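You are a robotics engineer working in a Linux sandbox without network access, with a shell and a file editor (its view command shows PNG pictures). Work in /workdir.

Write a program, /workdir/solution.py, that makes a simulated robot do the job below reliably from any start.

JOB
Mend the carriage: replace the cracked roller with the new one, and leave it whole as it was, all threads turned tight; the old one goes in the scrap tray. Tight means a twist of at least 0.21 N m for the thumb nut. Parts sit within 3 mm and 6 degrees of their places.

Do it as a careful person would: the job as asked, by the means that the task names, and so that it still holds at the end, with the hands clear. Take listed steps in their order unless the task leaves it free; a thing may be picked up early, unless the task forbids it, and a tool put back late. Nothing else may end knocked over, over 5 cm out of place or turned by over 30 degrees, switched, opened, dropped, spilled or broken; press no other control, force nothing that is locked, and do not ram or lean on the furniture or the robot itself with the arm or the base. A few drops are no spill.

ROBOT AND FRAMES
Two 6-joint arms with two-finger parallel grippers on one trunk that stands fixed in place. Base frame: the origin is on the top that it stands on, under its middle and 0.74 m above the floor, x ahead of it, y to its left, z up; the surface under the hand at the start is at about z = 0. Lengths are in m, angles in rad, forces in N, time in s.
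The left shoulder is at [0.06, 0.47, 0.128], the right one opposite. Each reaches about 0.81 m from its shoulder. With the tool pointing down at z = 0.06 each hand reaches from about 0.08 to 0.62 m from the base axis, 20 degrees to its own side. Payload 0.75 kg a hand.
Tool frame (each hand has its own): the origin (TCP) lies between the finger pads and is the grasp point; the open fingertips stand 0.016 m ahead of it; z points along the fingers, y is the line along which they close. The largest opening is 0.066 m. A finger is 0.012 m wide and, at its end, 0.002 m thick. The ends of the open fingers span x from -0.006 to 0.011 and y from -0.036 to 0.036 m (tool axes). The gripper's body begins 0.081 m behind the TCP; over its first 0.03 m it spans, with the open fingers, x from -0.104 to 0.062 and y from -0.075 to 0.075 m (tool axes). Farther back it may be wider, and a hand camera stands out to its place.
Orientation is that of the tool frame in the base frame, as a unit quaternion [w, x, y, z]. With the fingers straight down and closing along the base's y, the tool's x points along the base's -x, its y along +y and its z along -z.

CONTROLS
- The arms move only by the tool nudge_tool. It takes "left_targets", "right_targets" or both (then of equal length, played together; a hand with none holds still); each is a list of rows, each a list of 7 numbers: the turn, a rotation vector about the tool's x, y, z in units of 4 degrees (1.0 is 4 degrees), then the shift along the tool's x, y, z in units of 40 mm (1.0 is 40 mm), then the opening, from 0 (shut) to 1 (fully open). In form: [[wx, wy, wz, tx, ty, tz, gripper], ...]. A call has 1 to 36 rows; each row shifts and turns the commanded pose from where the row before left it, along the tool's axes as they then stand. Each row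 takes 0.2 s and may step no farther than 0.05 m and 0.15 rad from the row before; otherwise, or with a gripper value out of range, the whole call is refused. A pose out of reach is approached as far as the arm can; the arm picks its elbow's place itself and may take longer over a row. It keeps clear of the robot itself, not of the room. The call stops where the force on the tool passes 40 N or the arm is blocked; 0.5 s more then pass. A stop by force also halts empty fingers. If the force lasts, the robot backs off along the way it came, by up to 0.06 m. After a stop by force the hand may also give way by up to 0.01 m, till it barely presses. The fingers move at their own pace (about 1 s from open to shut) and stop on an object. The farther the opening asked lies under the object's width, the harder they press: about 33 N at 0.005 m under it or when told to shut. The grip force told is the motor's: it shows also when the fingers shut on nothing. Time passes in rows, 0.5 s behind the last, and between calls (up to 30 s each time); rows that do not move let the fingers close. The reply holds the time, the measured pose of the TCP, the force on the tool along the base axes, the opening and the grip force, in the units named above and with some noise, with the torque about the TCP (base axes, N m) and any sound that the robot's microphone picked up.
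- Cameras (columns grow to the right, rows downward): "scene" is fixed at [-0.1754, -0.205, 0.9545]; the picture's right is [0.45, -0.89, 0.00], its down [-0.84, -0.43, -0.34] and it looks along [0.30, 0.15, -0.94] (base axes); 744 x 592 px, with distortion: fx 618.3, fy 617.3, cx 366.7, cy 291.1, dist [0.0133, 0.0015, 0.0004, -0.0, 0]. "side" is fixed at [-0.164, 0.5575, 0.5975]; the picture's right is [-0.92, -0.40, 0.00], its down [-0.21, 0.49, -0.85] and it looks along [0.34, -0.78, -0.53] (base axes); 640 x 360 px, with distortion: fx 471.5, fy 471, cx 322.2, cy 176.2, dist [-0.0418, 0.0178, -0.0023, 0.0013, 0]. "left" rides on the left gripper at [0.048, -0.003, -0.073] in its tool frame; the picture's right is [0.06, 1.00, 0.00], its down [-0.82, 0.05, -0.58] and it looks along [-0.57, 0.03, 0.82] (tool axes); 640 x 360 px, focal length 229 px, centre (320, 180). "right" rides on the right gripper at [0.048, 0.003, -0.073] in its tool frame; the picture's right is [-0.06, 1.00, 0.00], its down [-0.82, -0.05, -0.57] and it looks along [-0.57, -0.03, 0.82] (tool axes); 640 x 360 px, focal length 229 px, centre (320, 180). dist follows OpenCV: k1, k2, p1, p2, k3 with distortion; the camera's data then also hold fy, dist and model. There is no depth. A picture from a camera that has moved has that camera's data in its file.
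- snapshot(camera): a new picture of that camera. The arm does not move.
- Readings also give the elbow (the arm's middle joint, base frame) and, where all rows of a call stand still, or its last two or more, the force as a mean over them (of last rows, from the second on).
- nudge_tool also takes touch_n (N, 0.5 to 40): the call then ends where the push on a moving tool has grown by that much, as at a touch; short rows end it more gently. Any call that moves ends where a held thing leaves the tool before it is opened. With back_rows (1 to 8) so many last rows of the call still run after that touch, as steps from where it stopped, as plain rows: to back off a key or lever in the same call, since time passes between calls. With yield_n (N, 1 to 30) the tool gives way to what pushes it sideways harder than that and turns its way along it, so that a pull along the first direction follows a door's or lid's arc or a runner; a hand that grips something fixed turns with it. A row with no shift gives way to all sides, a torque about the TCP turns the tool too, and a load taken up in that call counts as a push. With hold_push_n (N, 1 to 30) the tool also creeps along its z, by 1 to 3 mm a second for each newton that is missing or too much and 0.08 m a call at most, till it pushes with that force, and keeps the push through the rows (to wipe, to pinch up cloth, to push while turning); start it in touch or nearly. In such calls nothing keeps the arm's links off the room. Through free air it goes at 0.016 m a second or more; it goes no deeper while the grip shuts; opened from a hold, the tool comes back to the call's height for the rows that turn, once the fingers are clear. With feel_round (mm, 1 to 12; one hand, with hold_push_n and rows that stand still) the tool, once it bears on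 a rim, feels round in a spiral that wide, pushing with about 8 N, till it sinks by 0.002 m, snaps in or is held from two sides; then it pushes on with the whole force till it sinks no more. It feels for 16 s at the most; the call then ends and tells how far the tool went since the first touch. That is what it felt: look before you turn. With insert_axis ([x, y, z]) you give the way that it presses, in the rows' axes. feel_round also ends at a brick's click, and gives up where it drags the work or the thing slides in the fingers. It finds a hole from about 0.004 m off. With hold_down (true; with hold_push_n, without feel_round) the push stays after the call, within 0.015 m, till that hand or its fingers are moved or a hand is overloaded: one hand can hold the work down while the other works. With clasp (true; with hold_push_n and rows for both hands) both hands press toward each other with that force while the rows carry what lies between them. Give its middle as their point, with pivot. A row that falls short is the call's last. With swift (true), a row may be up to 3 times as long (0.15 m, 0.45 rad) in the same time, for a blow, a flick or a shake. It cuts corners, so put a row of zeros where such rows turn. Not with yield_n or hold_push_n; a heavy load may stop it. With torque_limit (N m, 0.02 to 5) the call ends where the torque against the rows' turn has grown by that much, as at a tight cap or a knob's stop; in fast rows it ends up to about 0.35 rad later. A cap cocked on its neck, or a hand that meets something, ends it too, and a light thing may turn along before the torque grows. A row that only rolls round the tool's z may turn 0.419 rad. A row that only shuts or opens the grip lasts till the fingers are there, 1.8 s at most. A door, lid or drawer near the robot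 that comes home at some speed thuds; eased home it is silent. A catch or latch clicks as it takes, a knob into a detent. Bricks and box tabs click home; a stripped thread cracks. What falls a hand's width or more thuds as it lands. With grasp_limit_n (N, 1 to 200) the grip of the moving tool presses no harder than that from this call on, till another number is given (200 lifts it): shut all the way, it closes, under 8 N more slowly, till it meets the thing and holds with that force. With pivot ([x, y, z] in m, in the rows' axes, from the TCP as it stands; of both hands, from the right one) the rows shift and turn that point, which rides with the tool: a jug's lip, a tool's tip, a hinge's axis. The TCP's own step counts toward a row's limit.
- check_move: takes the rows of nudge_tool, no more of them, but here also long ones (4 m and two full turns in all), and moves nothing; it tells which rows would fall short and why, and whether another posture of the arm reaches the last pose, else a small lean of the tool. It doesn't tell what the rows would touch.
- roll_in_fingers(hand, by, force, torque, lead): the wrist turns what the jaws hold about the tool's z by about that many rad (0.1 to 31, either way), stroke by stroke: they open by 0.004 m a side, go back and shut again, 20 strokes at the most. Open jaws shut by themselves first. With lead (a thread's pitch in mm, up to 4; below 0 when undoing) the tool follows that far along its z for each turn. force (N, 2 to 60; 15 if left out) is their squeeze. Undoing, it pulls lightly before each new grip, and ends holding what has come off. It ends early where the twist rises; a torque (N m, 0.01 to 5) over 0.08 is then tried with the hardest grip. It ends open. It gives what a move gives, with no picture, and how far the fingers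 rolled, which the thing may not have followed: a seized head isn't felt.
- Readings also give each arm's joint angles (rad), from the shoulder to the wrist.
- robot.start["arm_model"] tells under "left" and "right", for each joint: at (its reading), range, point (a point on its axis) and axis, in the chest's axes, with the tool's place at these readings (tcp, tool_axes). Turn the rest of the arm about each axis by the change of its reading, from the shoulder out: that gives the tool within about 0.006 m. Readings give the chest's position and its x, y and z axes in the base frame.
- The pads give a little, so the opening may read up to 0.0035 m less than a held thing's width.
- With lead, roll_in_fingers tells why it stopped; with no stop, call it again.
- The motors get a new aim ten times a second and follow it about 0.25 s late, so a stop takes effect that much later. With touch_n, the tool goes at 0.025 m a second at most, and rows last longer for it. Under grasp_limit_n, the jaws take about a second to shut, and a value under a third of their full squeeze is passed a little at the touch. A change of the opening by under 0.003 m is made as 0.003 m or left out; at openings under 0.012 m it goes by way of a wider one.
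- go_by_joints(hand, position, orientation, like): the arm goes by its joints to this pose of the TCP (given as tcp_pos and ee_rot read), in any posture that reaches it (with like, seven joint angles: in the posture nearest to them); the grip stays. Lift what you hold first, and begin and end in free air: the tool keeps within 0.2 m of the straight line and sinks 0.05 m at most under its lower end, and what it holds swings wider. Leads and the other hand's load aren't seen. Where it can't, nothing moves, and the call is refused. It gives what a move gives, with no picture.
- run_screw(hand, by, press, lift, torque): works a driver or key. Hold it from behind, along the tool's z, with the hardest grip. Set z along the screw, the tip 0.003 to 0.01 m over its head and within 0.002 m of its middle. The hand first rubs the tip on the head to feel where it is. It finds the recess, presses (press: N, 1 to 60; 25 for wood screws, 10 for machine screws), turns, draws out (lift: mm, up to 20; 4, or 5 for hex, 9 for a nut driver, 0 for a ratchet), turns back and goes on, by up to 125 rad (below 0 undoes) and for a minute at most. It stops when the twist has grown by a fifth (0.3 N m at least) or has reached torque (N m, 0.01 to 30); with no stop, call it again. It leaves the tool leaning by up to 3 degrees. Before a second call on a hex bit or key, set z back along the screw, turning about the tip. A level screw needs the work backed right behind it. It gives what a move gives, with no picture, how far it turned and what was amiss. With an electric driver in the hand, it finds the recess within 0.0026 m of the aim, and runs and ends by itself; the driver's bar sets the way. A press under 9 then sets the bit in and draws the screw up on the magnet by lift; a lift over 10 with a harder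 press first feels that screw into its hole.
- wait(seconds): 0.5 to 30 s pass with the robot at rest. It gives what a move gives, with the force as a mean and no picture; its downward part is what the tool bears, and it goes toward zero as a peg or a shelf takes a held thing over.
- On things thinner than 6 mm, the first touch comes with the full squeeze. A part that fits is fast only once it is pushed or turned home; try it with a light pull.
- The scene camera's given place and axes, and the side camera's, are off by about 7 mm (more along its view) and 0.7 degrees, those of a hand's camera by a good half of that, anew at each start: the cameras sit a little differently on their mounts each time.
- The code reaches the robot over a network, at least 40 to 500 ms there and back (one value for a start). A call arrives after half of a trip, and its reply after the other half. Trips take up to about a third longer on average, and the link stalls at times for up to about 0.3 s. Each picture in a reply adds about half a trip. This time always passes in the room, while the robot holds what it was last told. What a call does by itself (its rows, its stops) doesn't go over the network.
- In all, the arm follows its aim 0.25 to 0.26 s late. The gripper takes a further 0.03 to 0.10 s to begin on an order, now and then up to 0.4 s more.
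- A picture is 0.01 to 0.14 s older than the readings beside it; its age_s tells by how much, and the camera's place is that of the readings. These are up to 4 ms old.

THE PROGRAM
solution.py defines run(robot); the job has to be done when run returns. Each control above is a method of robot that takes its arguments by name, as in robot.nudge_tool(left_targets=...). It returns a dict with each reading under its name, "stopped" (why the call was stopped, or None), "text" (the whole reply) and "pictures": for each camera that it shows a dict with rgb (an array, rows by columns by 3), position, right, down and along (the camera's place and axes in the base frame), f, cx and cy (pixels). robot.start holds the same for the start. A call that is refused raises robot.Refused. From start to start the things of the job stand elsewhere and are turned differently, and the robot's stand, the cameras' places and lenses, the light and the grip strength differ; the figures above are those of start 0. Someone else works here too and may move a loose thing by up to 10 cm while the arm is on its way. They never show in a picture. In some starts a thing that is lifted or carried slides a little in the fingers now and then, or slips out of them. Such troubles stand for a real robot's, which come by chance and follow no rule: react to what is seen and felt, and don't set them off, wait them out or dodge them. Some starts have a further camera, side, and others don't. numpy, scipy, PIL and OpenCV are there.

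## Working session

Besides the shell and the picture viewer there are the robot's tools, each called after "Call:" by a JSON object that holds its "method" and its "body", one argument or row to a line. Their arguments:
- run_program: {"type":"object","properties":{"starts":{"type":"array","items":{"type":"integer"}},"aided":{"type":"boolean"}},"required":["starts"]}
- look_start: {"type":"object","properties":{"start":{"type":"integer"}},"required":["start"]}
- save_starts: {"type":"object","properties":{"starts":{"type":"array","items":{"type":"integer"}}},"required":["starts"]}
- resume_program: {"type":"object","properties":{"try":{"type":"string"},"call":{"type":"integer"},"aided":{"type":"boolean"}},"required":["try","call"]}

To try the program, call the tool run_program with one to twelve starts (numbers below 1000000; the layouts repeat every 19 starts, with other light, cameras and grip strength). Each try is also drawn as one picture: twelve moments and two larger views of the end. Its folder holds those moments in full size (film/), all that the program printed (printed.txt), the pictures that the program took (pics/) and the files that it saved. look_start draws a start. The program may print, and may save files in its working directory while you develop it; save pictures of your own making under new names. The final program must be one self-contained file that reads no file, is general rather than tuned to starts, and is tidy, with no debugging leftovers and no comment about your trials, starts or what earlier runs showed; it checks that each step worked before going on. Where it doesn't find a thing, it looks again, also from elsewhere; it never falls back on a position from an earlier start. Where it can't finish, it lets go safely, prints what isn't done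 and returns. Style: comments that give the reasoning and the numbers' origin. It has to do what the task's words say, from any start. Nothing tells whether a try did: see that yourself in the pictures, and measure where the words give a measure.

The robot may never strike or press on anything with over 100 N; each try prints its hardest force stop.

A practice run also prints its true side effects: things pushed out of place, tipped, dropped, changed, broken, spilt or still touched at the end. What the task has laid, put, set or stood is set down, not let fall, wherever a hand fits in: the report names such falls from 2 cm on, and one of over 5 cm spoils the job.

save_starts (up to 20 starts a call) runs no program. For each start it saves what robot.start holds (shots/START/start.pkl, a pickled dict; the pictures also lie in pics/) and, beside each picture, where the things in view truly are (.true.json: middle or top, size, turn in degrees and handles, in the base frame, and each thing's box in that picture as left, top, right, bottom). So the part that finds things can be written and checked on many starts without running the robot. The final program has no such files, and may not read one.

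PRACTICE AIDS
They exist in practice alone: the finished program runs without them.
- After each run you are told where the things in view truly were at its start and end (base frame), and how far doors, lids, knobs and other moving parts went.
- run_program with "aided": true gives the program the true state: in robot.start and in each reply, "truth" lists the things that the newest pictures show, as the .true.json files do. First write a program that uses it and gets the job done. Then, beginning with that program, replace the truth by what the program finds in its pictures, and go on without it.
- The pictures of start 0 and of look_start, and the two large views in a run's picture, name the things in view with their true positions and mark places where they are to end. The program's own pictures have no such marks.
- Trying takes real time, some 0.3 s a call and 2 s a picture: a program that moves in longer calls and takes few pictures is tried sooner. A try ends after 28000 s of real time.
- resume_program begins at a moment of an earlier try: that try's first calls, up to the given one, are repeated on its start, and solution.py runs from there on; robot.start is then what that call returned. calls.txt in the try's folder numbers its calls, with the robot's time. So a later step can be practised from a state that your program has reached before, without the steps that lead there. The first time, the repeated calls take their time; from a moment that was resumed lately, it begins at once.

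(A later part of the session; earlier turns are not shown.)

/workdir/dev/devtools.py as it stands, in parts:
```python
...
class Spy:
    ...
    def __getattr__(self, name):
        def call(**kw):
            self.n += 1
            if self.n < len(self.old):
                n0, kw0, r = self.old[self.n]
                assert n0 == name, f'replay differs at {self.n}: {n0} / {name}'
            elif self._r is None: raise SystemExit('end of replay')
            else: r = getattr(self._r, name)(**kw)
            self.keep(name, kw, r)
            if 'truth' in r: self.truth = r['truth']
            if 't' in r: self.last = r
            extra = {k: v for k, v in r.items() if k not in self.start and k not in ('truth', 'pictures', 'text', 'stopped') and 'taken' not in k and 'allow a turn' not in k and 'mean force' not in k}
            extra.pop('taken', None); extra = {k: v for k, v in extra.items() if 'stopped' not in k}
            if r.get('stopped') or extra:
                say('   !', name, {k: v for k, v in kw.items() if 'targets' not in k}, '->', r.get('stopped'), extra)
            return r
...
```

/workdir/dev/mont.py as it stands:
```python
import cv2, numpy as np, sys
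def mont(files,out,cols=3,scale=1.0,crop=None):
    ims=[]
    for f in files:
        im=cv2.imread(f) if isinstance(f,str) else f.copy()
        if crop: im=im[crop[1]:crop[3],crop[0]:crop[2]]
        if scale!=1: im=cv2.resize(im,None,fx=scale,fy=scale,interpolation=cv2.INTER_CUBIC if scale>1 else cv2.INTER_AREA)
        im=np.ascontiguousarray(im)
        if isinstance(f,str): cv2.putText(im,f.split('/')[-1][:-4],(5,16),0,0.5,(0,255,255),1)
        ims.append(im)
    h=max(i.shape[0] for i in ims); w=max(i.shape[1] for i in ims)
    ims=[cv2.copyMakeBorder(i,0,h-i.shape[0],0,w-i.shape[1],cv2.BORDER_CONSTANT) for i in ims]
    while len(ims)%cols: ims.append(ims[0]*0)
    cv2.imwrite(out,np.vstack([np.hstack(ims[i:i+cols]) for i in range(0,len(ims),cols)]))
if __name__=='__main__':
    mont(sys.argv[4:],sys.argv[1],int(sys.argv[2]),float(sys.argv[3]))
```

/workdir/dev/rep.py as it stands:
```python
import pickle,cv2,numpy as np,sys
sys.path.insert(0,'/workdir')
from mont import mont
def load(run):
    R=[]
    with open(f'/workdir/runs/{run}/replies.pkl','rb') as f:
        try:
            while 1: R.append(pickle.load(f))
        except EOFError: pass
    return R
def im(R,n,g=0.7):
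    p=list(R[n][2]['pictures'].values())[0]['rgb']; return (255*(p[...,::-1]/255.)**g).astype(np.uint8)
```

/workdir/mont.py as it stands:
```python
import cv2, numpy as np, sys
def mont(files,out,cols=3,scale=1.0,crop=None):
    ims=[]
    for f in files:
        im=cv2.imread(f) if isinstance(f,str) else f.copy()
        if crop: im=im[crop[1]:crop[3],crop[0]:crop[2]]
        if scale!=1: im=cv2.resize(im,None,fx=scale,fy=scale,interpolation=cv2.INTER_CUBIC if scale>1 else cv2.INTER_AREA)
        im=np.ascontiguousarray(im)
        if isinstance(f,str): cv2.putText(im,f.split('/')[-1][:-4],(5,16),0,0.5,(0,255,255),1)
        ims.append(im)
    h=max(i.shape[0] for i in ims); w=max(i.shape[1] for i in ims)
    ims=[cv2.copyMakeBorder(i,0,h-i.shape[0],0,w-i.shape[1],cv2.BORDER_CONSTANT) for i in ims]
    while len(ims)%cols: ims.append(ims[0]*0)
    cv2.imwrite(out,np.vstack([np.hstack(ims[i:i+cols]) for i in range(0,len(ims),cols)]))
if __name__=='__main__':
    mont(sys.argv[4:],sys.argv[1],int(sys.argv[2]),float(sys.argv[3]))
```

```bash
cd /workdir && sed -i "s/if 'stopped' not in k}/if 'stop' not in k}/" dev/devtools.py && cat > dev/tight.py <<'E'
import sys; sys.path.insert(0,'/workdir/dev')
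from rep import *
for run in sys.argv[1:]:
    R=load(run); deck=[t for t in R[0][2]['truth'] if t['name']=='cup deck'][0]['centre']
    for n,(name,kw,r) in enumerate(R):
        if 'torque_limit' in kw and r['stopped']:
            side='left' if 'left_targets' in kw else 'right'; out=[]
            for m in range(n,min(n+32,len(R))):
                name,k,r=R[m]
                if name!='nudge_tool' or side+'_targets' not in k: continue
                rows=np.array(k[side+'_targets'])
                if rows[-1,6]>0: 
                    if out[-1]!='|': out.append('|')
                    if out.count('|')>1: break
                    continue
                nut=[t for t in r['truth'] if t['name']=='thumb nut' and (t['centre'][1]>deck[1])==(side=='left')]
                out.append(f"{np.degrees(r[side+'_joint angles'][6]):.0f}/{nut[0]['yaw'] if nut else 0:.0f}/{r[side+'_torque'][2]:.2f}")
            print(run[4:],side,' '.join(out))
E
python3 dev/tight.py 010_start{0,4,5,7,15,16}
```

```text
start0 right 68/86/-0.28 | -13/86/-0.15 -12/85/0.42 |
start0 left -67/98/-0.21 | -20/98/-0.03 -21/98/0.18 -24/98/0.27 -27/96/0.28 -30/93/0.16 -33/91/0.18 -36/88/0.20 -38/86/0.33 -41/83/0.26 -44/81/0.42 |
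start4 right 57/1/-0.20 | -18/1/0.00 -16/1/0.30 -13/1/0.31 -10/0/0.17 -7/0/0.14 -4/-1/0.16 -2/-1/0.32 1/-2/0.17 4/-3/0.50 |
start4 left -106/83/-0.31 | -23/83/-0.07 -25/83/0.44 |
start5 right 40/78/-0.31 | -19/78/0.00 -17/77/0.24 -14/73/0.25 -11/71/0.12 -8/69/0.20 -6/68/0.45 |
start5 left -141/79/-0.18 | -21/79/0.05 -23/77/0.16 -25/77/0.47 |
start7 right -54/114/-0.10 | -14/114/-0.02 -12/112/0.37 -9/109/0.15 -6/106/0.16 -3/104/0.41 |
start7 left -103/82/-0.42 | -23/82/0.01 -25/81/0.37 -27/80/0.31 -30/80/0.36 -33/79/0.35 -36/79/0.32 -39/79/0.26 -42/79/0.25 -45/79/0.13 -48/79/0.27 -50/79/0.31 -53/77/0.50 |
start15 right 46/100/-0.16 | -18/100/-0.05 -16/100/0.25 -14/100/0.31 -11/99/0.46 |
start15 left -93/-3/-0.35 | -15/-3/0.05 -17/-5/0.32 -20/-5/0.36 -23/-5/0.27 -26/-7/0.28 -28/-7/0.23 -32/-7/0.16 -34/-8/0.18 -37/-8/0.30 -40/-8/0.27 -43/-9/0.40 |
start16 right 53/95/-0.28 | -18/95/-0.02 -16/93/0.21 -13/92/0.23 -10/92/0.15 -7/92/0.21 -4/90/0.18 -2/90/0.41 |
start16 left -92/-27/-0.36 | -20/-27/0.02 -22/-27/0.26 -25/-27/0.25 -28/-27/0.14 -31/-27/0.26 -33/-27/0.38 |
```

```bash
cd /workdir && grep -l "roll_in_fingers" runs/*/calls.txt | head -20; grep -h "roll_in_fingers" runs/00*/printed.txt | cut -c1-420 | head -12; python3 - <<'E'
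import sys; sys.path.insert(0,'/workdir/dev')
from rep import *
R=load('010_start16')
for n in (517,518,519):
    print(R[n][0],{k:v for k,v in R[n][2].items() if k not in('truth','pictures','text') and 'right' not in k})
E
```

```text
runs/005_start0/calls.txt
runs/007_start0/calls.txt
runs/007_start14/calls.txt
runs/008_start0/calls.txt
runs/008_start5/calls.txt
   [30] roll_in_fingers {'hand': 'right', 'by': -12, 'force': 40, 'lead': -1.0} -> None {'left_mean force': [0.11, 0.02, -0.02], 'right_mean force': [0.1, -0.17, 0.05], 'fingers rolled': -10.297, 'strokes': 4} t 113.6
   [32] roll_in_fingers {'hand': 'right', 'by': -12, 'force': 40, 'lead': -1.0} -> None {'left_mean force': [0.0, -0.07, 0.02], 'right_mean force': [-0.02, 0.13, -0.58], 'fingers rolled': -12.008, 'strokes': 5} t 187.4
   [34] roll_in_fingers {'hand': 'right', 'by': -12, 'force': 40, 'lead': -1.0} -> None {'left_mean force': [0.1, 0.0, 0.02], 'right_mean force': [0.2, 0.9, 0.25], 'fingers rolled': -12.008, 'strokes': 5} t 259.7
   [36] roll_in_fingers {'hand': 'right', 'by': -12, 'force': 40, 'lead': -1.0} -> None {'left_mean force': [0.09, 0.06, 0.11], 'right_mean force': [0.16, 1.14, 0.49], 'fingers rolled': -12.008, 'strokes': 5} t 315.6
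[323 685s]    ! roll_in_fingers {'hand': 'left', 'by': 12, 'force': 15, 'lead': 1.0, 'torque': 0.3} -> the grip shut on nothing {'fingers rolled': 6.632, 'strokes': 3}
[405 830s]    ! roll_in_fingers {'hand': 'right', 'by': 12, 'force': 15, 'lead': 1.0, 'torque': 0.3} -> the grip shut on nothing {'fingers rolled': 4.014, 'strokes': 2}
[353 640s]    ! roll_in_fingers {'hand': 'left', 'by': 12, 'force': 15, 'lead': 1.0, 'torque': 0.3} -> None {'fingers rolled': 12.008, 'strokes': 4}
[355 650s]    ! roll_in_fingers {'hand': 'left', 'by': 12, 'force': 15, 'lead': 1.0, 'torque': 0.3} -> the jaws are shut, and hold nothing {'fingers rolled': 0.0, 'strokes': 0}
[408 779s]    ! roll_in_fingers {'hand': 'right', 'by': 12, 'force': 15, 'lead': 1.0, 'torque': 0.3} -> None {'fingers rolled': 12.008, 'strokes': 5}
[410 853s]    ! roll_in_fingers {'hand': 'right', 'by': 12, 'force': 15, 'lead': 1.0, 'torque': 0.3} -> the grip shut on nothing {'fingers rolled': 10.996, 'strokes': 7}
[79 134s]    ! roll_in_fingers {'hand': 'right', 'by': 3, 'force': 15, 'lead': 1.0, 'torque': 0.3} -> None {'fingers rolled': 3.002, 'strokes': 3}
[81 140s]    ! roll_in_fingers {'hand': 'right', 'by': 3, 'force': 15, 'lead': 1.0, 'torque': 0.3} -> the twist at the wrist rose to the torque asked for {'fingers rolled': 2.147, 'strokes': 4}
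nudge_tool {'stopped': None, 't': 883.8, 'left_tcp_pos': [0.1959, 0.1308, 0.0755], 'left_ee_rot': [-0.008, 0.784, 0.621, 0.019], 'left_contact_force': [-1.6, -3.0, -0.2], 'left_torque': [0.02, -0.01, 0.38], 'left_opening': 0.0264, 'left_grasp_force': 32.6, 'left_joint angles': [1.208, 0.157, 0.0, 1.899, -0.037, 1.114, -0.579], 'left_elbow': [0.0981, 0.371, 0.415], "left joints allow a turn about the tool's z of": [2.443, -3.665], 'chest position': [0.0, 0.0001, 0.1279], 'chest axes': [[1.0, 0.0, 0.0], [0.0, 1.0, 0.0], [0.0, 0.0, 1.0]]}
nudge_tool {'stopped': None, 't': 884.8, 'left_tcp_pos': [0.1955, 0.1302, 0.0755], 'left_ee_rot': [-0.008, 0.79, 0.613, 0.018], 'left_contact_force': [0.1, -1.1, -0.1], 'left_torque': [0.02, -0.03, 0.05], 'left_opening': 0.0412, 'left_grasp_force': 0.0, 'left_joint angles': [1.208, 0.157, 0.0, 1.901, -0.033, 1.112, -0.6], 'left_elbow': [0.0981, 0.371, 0.415], "left joints allow a turn about the tool's z of": [2.443, -3.665], 'chest position': [0.0, 0.0001, 0.1279], 'chest axes': [[1.0, 0.0, 0.0], [0.0, 1.0, 0.0], [0.0, 0.0, 1.0]]}
nudge_tool {'stopped': None, 't': 886.6, 'left_tcp_pos': [0.1952, 0.132, 0.106], 'left_ee_rot': [-0.008, 0.789, 0.614, 0.019], 'left_contact_force': [-0.6, -0.3, -2.1], 'left_torque': [-0.02, -0.01, 0.02], 'left_opening': 0.0412, 'left_grasp_force': 0.0, 'left_joint angles': [1.208, 0.11, 0.0, 1.85, -0.033, 1.208, -0.6], 'left_elbow': [0.093, 0.3841, 0.42], "left joints allow a turn about the tool's z of": [2.443, -3.665], 'chest position': [0.0, 0.0001, 0.1279], 'chest axes': [[1.0, 0.0, 0.0], [0.0, 1.0, 0.0], [0.0, 0.0, 1.0]]}
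```

```bash
cd /workdir && for s in 4 7; do echo == $s; grep -v "\-> None {'stops" runs/010_start$s/log.txt | grep -m1 -B12 -A16 "passed its limit" | sed 's/  */ /g' | cut -c1-175; done
```

```text
== 4
[235 493s] TAKE left deck
[237 497s] look left [ 6.1 259.2 67.3] tilt [-0.6 1.3] yaw -89.6 | ok 430 0.78 innov 0.14 [ 0.7 -0.1 0. ] chassis [ 0.5 -0.1] 0.26
[237 497s] spot deck [ 11.1 263. 0. ] tilt [ 0. -0.] yaw -90.0 1.26 
[237 497s] locate deck True [ 10.7 261.7 0.2] tilt [-0.1 -0.1] yaw -90.1 T 0 shares [1.] true [ 11. 261. 0.] tilt 0 yaw 90.0
[239 501s] settle True in 1 off [-0.9 0.2 1.2] tilt [ 0.4 -0.1]
[244 508s] settle True in 4 off [-0.4 0.9 -1. ] tilt [ 0.7 -0.3]
[245 509s] grip 57.2 33.0 N [ 11.2 261.8 24.7] tilt [ 0.3 -0.2] yaw -89.8 F [ 0.8 -1.6 -0.2]
[247 511s] look left [ 11.2 262.6 39.5] tilt [0.2 0.3] yaw -89.9 | ok 188 0.92 innov 0.04 [0.9 0. 0.1] chassis [0.5 0.2] 0.26
[247 511s] held deck [ 11.2 262.1 16.1] tilt [-0.6 3.7] yaw -90.1 hand [-0.5 0.1 23.4] [-3.5 0.8] shares [0.65 0.65 0.66 0.66] true [ 11. 260. 16.] tilt 1 yaw 90.0
[247 511s] THREAD_ON left 0.036
[249 519s] look left [ 8.9 16.8 84.7] tilt [ 3.5 -3.3] yaw 0.6 | ok 182 0.75 innov 0.44 [ 0.2 -0.3 0.9] chassis [ 0.5 -0.7] 0.17
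[249 519s] held deck [ 7.2 18.3 61.4] tilt [-0. -3.8] yaw -1.2 hand [ 0.3 0.2 23.4] [-3.5 0.5] shares [0.67 0.67 0.7 0.68] true [ 9. 18. 62.] tilt 5 yaw 179.0
[251 523s] ! nudge_tool {} -> stopped in row 3 (left hand): the force on the tool passed its limit at 46 N (the readings are from after the stop); the commanded pose is now th
the left hand met something; trying again
[252 525s] THREAD_ON left 0.036
[254 527s] look left [ 3.4 -2.2 97.7] tilt [3.4 0.8] yaw 2.4 | ok 185 0.79 innov 0.13 [ 0. 0.1 -0.6] chassis [ 0.7 -0.4] 0.16
[254 527s] held deck [ 1.7 -2.4 74.4] tilt [-0.1 0.1] yaw 0.5 hand [ 0.3 0.2 23.4] [-3.5 0.5] shares [0.52 0.45 0.45 0.61] true [ 1. -2. 72.] tilt 10 yaw 176.0
[262 538s] settle False in 8 off [ 0.1 0.7 -2.1] tilt [3.1 0.7]
[263 538s] look left [ 1.7 0.6 89. ] tilt [3.1 0.7] yaw 1.6 | ok 183 0.86 innov 0.02 [ 0.1 -0.2 -0.2] chassis [ 0.7 -0.3] 0.17
[263 538s] held deck [ 0.3 0.6 64.4] tilt [-3.1 -0.6] yaw -4.5 hand [ 0.1 0.3 24.6] [-6.2 1.1] SLID shares [0.88] true [ 0. 0. 65.] tilt 3 yaw 175.0
[265 541s] settle True in 2 off [ 0.2 -0.3 -1.2] tilt [6. 1.6]
[266 543s] move [ 3.9 -1. 83.7] tilt [6.2 1.6] yaw 6.4 off [ 0.3 -0.8 1.2] F [ 0.9 -1.2 0.4]
[267 543s] look left [ 3.6 -0.8 83.5] tilt [6.3 1.7] yaw 6.2 | ok 173 0.92 innov 0.02 [ 0.2 -0.1 0.1] chassis [ 0.6 -0.3] 0.15
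[267 543s] held deck [ 0.7 -1.2 59. ] tilt [ 0.2 -0.1] yaw 0.0 hand [ 0.1 0.3 24.7] [-6.2 1.1] shares [0.89] true [ 1. -1. 60.] tilt 0 yaw 180.0
[268 547s] move [ 3.6 -0.4 59.9] tilt [6.2 1.7] yaw 6.0 off [0. 0.3 0.9] F [ 0.2 -1.4 5.7]
[269 547s] look left [ 3.3 -0. 59.9] tilt [6.3 1.8] yaw 6.0 | ok 169 0.94 innov 0.03 [-0. 0. 0.] chassis [ 0.6 -0.1] 0.12
[269 547s] held deck [ 0.6 -0.5 35.4] tilt [0.3 0. ] yaw -0.3 hand [ 0.1 0.3 24.7] [-6.1 1.1] shares [0.85] true [ 1. -1. 36.] tilt 0 yaw 180.0
[271 550s] PUT_BACK left left buffer
[271 550s] best grip right None -1000.0
== 7
[289 608s] TAKE left left buffer
[291 613s] look left [-36.9 238.7 59.4] tilt [0.2 0.6] yaw -88.9 | ok 209 0.84 innov 0.08 [ 0.8 -0.1 0.1] chassis [ 0.4 -0. ] 0.33
[291 613s] spot left buffer [-33.5 238.2 0. ] tilt [0. 0.] yaw -0.0 1.49 
[291 613s] locate left buffer True [-34.2 239.9 0.1] tilt [-0.1 0.3] yaw -0.7 T 0 shares [1.] true [-34. 239. 0.] tilt 0 yaw 1.0
[292 615s] settle True in 0 off [-0.7 -0.9 0.6] tilt [-0.1 0.2]
[296 621s] settle True in 3 off [ 0. 0.8 -0.9] tilt [0.4 0.4]
[297 622s] grip 35.4 33.2 N [-34.1 240.7 18.4] tilt [0.3 0.5] yaw -90.0 F [ 1.2 -0.7 0.1]
[299 625s] look left [-32.8 238.9 37.4] tilt [-0.1 1. ] yaw -90.0 | ok 174 0.81 innov 0.07 [0.1 0.1 0. ] chassis [ 0.4 -0. ] 0.32
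[299 625s] held left buffer [-32.7 236.5 18.8] tilt [-0.7 1.6] yaw -0.6 hand [-2.1 0.1 18.7] [-0.6 0.6] shares [0.82] true [-33. 236. 20.] tilt 1 yaw 1.0
[299 625s] THREAD_ON left 0.043
[301 630s] look left [-2.8 90.2 80.1] tilt [ 1.8 -4.7] yaw -90.3 | ok 143 0.89 innov 0.03 [ 0. 0.2 -0.2] chassis [ 0.4 -0.6] 0.27
[301 630s] held left buffer [-3.4 89.9 61.3] tilt [ 1.3 -4.4] yaw -1.1 hand [-1.8 -0. 18.7] [-0.2 0.5] shares [0.79 0.77 0.79 0.79] true [-3. 90. 62.] tilt 5 yaw 6.0
[303 634s] ! nudge_tool {} -> stopped in row 3 (left hand): the force on the tool passed its limit at 43 N (the readings are from after the stop); the commanded pose is now th
the left hand met something; trying again
[304 636s] THREAD_ON left 0.043
[306 638s] look left [-0.4 71.8 88.2] tilt [ 0.6 -0.7] yaw -90.1 | ok 145 0.93 innov 0.05 [ 0.2 -0.2 0.2] chassis [ 0.4 -1.2] 0.16
[306 638s] held left buffer [-0.5 72.9 69. ] tilt [ 0.6 -0.9] yaw -0.7 hand [ 0.9 0.1 19.1] [0.2 0.1] SLID shares [0.77 0.72 0.75 0.77] true [ 0. 74. 70.] tilt 2 yaw 15.0
[309 643s] settle True in 3 off [-0.3 0.6 -1.3] tilt [0.2 0. ]
[310 643s] look left [ 0.2 68.9 85.5] tilt [ 0.2 -0. ] yaw -89.6 | ok 134 0.92 innov 0.04 [-0.3 0.1 -0.3] chassis [ 0.4 -1.4] 0.13
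[310 643s] held left buffer [ 0.1 69.8 66.4] tilt [ 0.4 -0.3] yaw 0.0 hand [ 0.9 0. 19.1] [ 0.3 -0.1] shares [0.77 0.77 0.74 0.72] true [ 0. 70. 67.] tilt 2 yaw 16.0
[313 648s] settle True in 3 off [ 0. -0.1 -1.3] tilt [0. 0.4]
[314 650s] move [ 0.8 66.3 81.3] tilt [-0.2 0.8] yaw -89.7 off [ 0.5 -1.4 4.2] F [-1.7 -0.3 7.7]
[315 650s] look left [ 1.2 66.8 81.1] tilt [-0.1 0.6] yaw -89.7 | ok 122 0.92 innov 0.07 [ 0.2 -0.1 0.1] chassis [ 0.6 -1.7] 0.03
[315 650s] held left buffer [ 1.3 67.6 62.2] tilt [0.1 0.5] yaw 0.0 hand [ 1. 0. 19.] [ 0.1 -0.2] shares [0.75 0.75 0.77 0.73] true [ 1. 68. 63.] tilt 1 yaw 16.0
[317 653s] look left [ 1.2 68.3 87.8] tilt [-0.2 0.1] yaw -89.8 | ok 133 0.92 innov 0.04 [-0.2 0.1 -0.1] chassis [ 0.5 -1.8] 0.12
[317 653s] held left buffer [ 1.2 69.2 68.6] tilt [ 0.1 -0.3] yaw 0.0 hand [ 0.9 0. 19.1] [ 0.4 -0.2] shares [0.83] true [ 1. 70. 70.] tilt 1 yaw 16.0
[324 663s] settle True in 7 off [-0.2 0.7 -1.2] tilt [-0. -0.7]
[325 663s] look left [ 0.8 68.4 85.6] tilt [-0.1 -0.7] yaw -90.0 | ok 132 0.90 innov 0.02 [-0. 0.2 -0.1] chassis [ 0.5 -1.8] 0.12
[325 663s] held left buffer [ 0.9 69.6 66.6] tilt [ 0.2 -1.1] yaw -0.0 hand [ 0.9 -0. 19. ] [ 0.4 -0.3] shares [0.75 0.73 0.74 0.48] true [ 1. 70. 67.] tilt 2 yaw 15.0
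```

```bash
cd /workdir && python3 - <<'E'
import cv2,numpy as np
def g(f,box): 
    x0,y0,x1,y1=box; im=cv2.imread('runs/010_'+f+'.jpg')[y0:y1,x0:x1]; return (255*(im/255.)**0.6).astype(np.uint8)
a=np.hstack([g(f,(420,160,860,520)) for f in ['start15/v282','start16/v321','start16/v355']])
b=np.hstack([cv2.resize(g(f,(0,0,1280,720)),(660,371),interpolation=cv2.INTER_AREA) for f in ['start4/v247','start15/v192']])
cv2.imwrite('view/a.png',np.vstack([a,b]))
E
grep -B3 -A3 "bare False" runs/010_start15/log.txt | sed 's/  */ /g' | cut -c1-150
```

```text
[190 358s] SET_DOWN left [-96.8 218.4 0. ] tilt [0. 0.] yaw -0.0 0.0035
[192 365s] look left [-100.8 215.4 61.5] tilt [-0.4 1.1] yaw 0.3 | no 0 0.00 innov 0.00 [0. 0. 0.] chassis [0.2 0.3] -0.18
[192 365s] held deck [-101.2 214.9 36.5] tilt [-3.7 1. ] yaw 0.2 hand [ 0.6 0. 25. ] [-3.3 0.1] shares [0.68 0.68 0.68 0.67] true [-100. 214. 37.] til
[192 365s] bare False
[192 365s] SET_DOWN left [-96.6 278.4 0. ] tilt [0. 0.] yaw -0.0 0.0017
[194 368s] look left [-94.9 278.5 58.8] tilt [3.1 0.6] yaw 0.2 | no 0 0.00 innov 0.00 [0. 0. 0.] chassis [0.2 0.3] -0.18
[194 368s] held deck [-96.9 278.2 33.9] tilt [-0.1 0.4] yaw 0.1 hand [ 0.6 0. 25. ] [-3.2 0.1] shares [0.68 0.68 0.68 0.67] true [-95. 277. 34.] tilt 
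```

View /workdir/view/a.png

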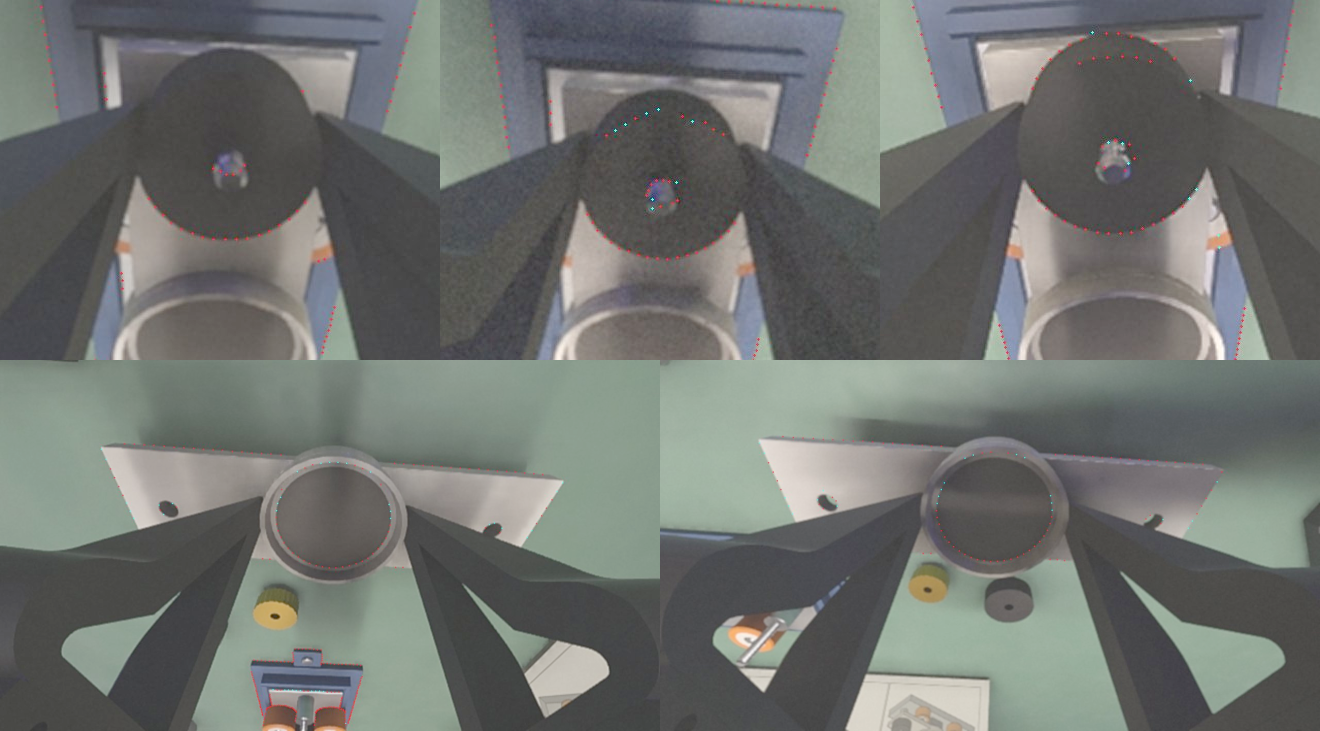

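```bash
cd /workdir; wc -l src/*.py dev/*.py; cat dev/build.sh; cat src/10_geometry.py src/20_picture.py
```

```text
    86 src/10_geometry.py
   103 src/20_picture.py
   341 src/30_shapes.py
    47 src/35_plan.py
   268 src/40_arm.py
   322 src/50_bench.py
   316 src/60_hands.py
   279 src/70_job.py
    26 dev/ba1.py
    17 dev/collect.py
   129 dev/devtools.py
     6 dev/ed.py
    40 dev/exp1.py
    34 dev/exp2.py
    19 dev/exp3.py
    55 dev/fake.py
     0 dev/fake_extra.py
    86 dev/fing1.py
    16 dev/fric1.py
    12 dev/fric2.py
    15 dev/fric3.py
    21 dev/hand1.py
    13 dev/init0.py
   102 dev/jig1.py
    35 dev/kin1.py
    16 dev/mont.py
    22 dev/plan1.py
    10 dev/plan2.py
    12 dev/rep.py
    41 dev/shape1.py
    36 dev/shape2.py
    16 dev/t1.py
    16 dev/t2.py
    18 dev/tight.py
    15 dev/vis0.py
    60 dev/vis1.py
  2650 total
#!/bin/bash
# usage: build.sh [tail files...]  -> solution.py
cd /workdir; cat $(ls src/[0-8]*.py) "$@" > solution.py; python3 -m py_compile solution.py
import cv2
import numpy as np
from scipy.linalg import block_diag
from scipy.ndimage import gaussian_filter1d, uniform_filter1d
from scipy.spatial.transform import Rotation

MM = 0.001
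DEG = np.pi / 180


# ---------------------------------------------------------------- rigid poses (4 x 4 matrices)

def pose(rotation=np.eye(3), position=(0, 0, 0)):
    matrix = np.eye(4)
    matrix[:3, :3] = rotation
    matrix[:3, 3] = position
    return matrix


def inverse(matrix):
    return pose(matrix[:3, :3].T, -matrix[:3, :3].T @ matrix[:3, 3])


def apply(matrix, points):
    return np.asarray(points) @ matrix[:3, :3].T + matrix[:3, 3]


def twist(vector):
    """The pose for a rotation vector followed by a shift."""
    return pose(Rotation.from_rotvec(vector[:3]).as_matrix(), vector[3:6])


def untwist(matrix):
    return np.r_[Rotation.from_matrix(matrix[:3, :3]).as_rotvec(), matrix[:3, 3]]


def upright(x=0.0, y=0.0, z=0.0, yaw=0.0):
    return twist([0, 0, yaw, x, y, z])


def raised(matrix, height):
    return upright(z=height) @ matrix


def backed(tool, distance):
    return tool @ upright(z=-distance)


def pointing_down(x, y, z, yaw):
    """A tool pose with the fingers straight down; at yaw 0 they close along y."""
    return upright(x, y, z, yaw) @ np.diag([-1.0, 1, -1, 1])


def yaw_of(matrix):
    """The turn about the vertical, of an upright part or of a tool that points down."""
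    return np.arctan2(-matrix[0, 1], matrix[1, 1])


def tilt_of(matrix):
    """The angle of a part's axis from straight up."""
    return np.arccos(np.clip(matrix[2, 2], -1, 1))


def lean_of(tool):
    """A tool's turn from straight down about the line along which its fingers close."""
    return np.arctan2(tool[2, 0], -tool[2, 2])


def wrapped(angle, period=2 * np.pi):
    return (angle + period / 2) % period - period / 2


def nearest_rotation(matrix):
    left, _, right = np.linalg.svd(matrix)
    return left @ right


def derivative(function, at, step=1e-5):
    value = function(at)
    return np.column_stack([(function(at + step * unit) - value) / step for unit in np.eye(len(at))])


def grid(*axes):
    return np.stack(np.meshgrid(*axes, indexing="ij"), -1).reshape(-1, len(axes))


# ---------------------------------------------------------------- pictures

class Picture:
    """One picture, with its colours taken relative to the green top.

    Logarithms of colour ratios don't change with shade, and subtracting the top's own ratios
    removes the camera's colour cast. `red` is log(R/G), `blue` is log(B/G), `light` is log(G).
    """

    def __init__(self, data):
        self.rgb = np.asarray(data["rgb"], np.float32)
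        self.focal = np.array([data["f"], data.get("fy", data["f"])])
        self.centre = np.array([data["cx"], data["cy"]]) - 0.5
        self.distortion = data.get("dist")
        axes = np.column_stack([data["right"], data["down"], data["along"]])
        self.given_pose = pose(nearest_rotation(axes), data["position"])

        self.logs = logs = np.log(cv2.GaussianBlur(self.rgb, (0, 0), 0.8) + 5)
        red, blue, light = logs[..., 0] - logs[..., 1], logs[..., 2] - logs[..., 1], logs[..., 1]
        greenish = (red < -0.05) & (red + blue < -0.15) & (light > np.percentile(light, 90) - 0.9)
        if not greenish.any():
            greenish = light > 0
        self.red, self.blue, self.light = (c - np.median(c[greenish]) for c in (red, blue, light))
        self.hidden = np.zeros_like(self.light)  # where the fingers are in the way
        self.camera = None                       # the camera's true pose in the jig's frame
        self._maps = {}

    def shows(self, stuff):
        """A map from 0 to 1 of how much each pixel looks like that stuff."""
        if stuff not in self._maps:
            self._maps[stuff] = COLOURS[stuff](self).astype(np.float32)
        return self._maps[stuff]

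    def side(self, stuff):
        """A map that is high on that stuff and low on the top and the jig, which lie round it."""
        return (1.6 * self.shows(stuff) - 0.9 * (self.shows("top") + self.shows("jig"))) * (1 - self.hidden)

    def pixels(self, points):
        """Where points, given in the camera's frame, show."""
        xy = points[..., :2] / np.maximum(points[..., 2:], 1e-3)
        if self.distortion is not None:
            k1, k2, p1, p2, k3 = self.distortion
            x, y = xy[..., :1], xy[..., 1:]
            r2 = np.minimum(x * x + y * y, 1.0)
            xy = xy * (1 + r2 * (k1 + r2 * (k2 + r2 * k3))) + np.concatenate(
                [2 * p1 * x * y + p2 * (r2 + 2 * x * x), 2 * p2 * x * y + p1 * (r2 + 2 * y * y)], -1)
        return xy * self.focal + self.centre

    def covers(self, pixels, margin=4):
        size = np.array(self.rgb.shape[1::-1])
        return ((pixels > margin) & (pixels < size - 1 - margin)).all(-1)


def ramp(values, low, high):
    return np.clip((values - low) / (high - low), 0, 1)


# Measured (red, blue) relative to the top: jig (0.12, 0.31), brass (0.43, -0.6), roller
# (0.67, -0.3), cracked roller (0.37, 0.0), bare metal and paper (0.23, 0.11), rubber and the
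# fingers (0.2, 0.2) at a third of the top's brightness, tray (0.9, 0.15). Glare draws each of
# them toward the paper's, so brass and orange are told apart by their direction from there.
COLOURS = {
    "top": lambda p: np.exp(-(p.red ** 2 + p.blue ** 2) / (2 * 0.09 ** 2)),
    "jig": lambda p: ramp(p.blue, 0.12, 0.24) * ramp(p.blue - p.red, 0.02, 0.12),
    "brass": lambda p: ramp(-p.blue, 0.0, 0.15) * ramp(p.red, 0.05, 0.15) * ramp(p.blue + 1.7 * p.red, 0.5, 0.4),
    "orange": lambda p: (ramp(p.red, 0.38, 0.5) * ramp(p.blue + 0.2 * p.red, 0.14, 0.06)
                         * ramp(p.blue + 2 * p.red, 0.57, 0.7)),
    "brown": lambda p: ramp(p.red, 0.24, 0.32) * ramp(p.red, 0.55, 0.45) * ramp(abs(p.blue), 0.2, 0.12),
    "tray": lambda p: ramp(p.red, 0.45, 0.6) * ramp(p.blue, -0.05, 0.05),
    "pale": lambda p: (np.exp(-((p.red - 0.23) ** 2 + (p.blue - 0.12) ** 2) / (2 * 0.1 ** 2))
                       * ramp(p.light, -0.9, -0.5)),
    "dark": lambda p: ramp(p.light, -0.45, -0.8) * (1 - p.shows("top")),
}


def sample(image, pixels):
    flat = pixels.astype(np.float32).reshape(len(pixels), -1, 2)
    values = cv2.remap(image, flat[..., 0], flat[..., 1], cv2.INTER_LINEAR,
                       borderMode=cv2.BORDER_REPLICATE)
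    return values.reshape(pixels.shape[:-1] + image.shape[2:])


def find_edges(picture, pixels, normals, reach, side=None):
    """Looks along each normal for an edge; returns its offset in pixels and whether there is one.

    `side` is a map that is +1 behind the edge and -1 before it. It picks the edge, though only
    within 3 pixels, as strong colours bleed; the steepest change next to that gives its place.
    """
    steps = np.arange(-reach - 4, reach + 4.01, 0.5)
    probes = pixels[:, None] + normals[:, None] * steps[:, None]
    slope = np.linalg.norm(gaussian_filter1d(sample(picture.rgb, probes), 1.6, axis=1, order=1), axis=2)
    weight = (abs(steps) <= reach) * 1.0
    if side is not None:
        smooth = uniform_filter1d(sample(side, probes), 5, axis=1)
        drop = np.pad(smooth[:, :-10] - smooth[:, 10:], ((0, 0), (5, 5))) * weight
        away = steps - steps[drop.argmax(1)][:, None]
        weight = np.maximum(1 - (away / 3.6) ** 2, 0) * (drop.max(1) > 0.7)[:, None]
    peaks = (slope >= np.roll(slope, 1, 1)) & (slope >= np.roll(slope, -1, 1)) & (slope > 1.2)
    strength = (slope * weight * peaks)[:, 1:-1]
    best = strength.argmax(1) + 1
    before, peak, after = (slope[np.arange(len(best)), best + k] for k in (-1, 0, 1))
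    offset = steps[best] + 0.25 * (before - after) / np.minimum(before - 2 * peak + after, -1e-6)
    return offset, strength.max(1) > 0
```

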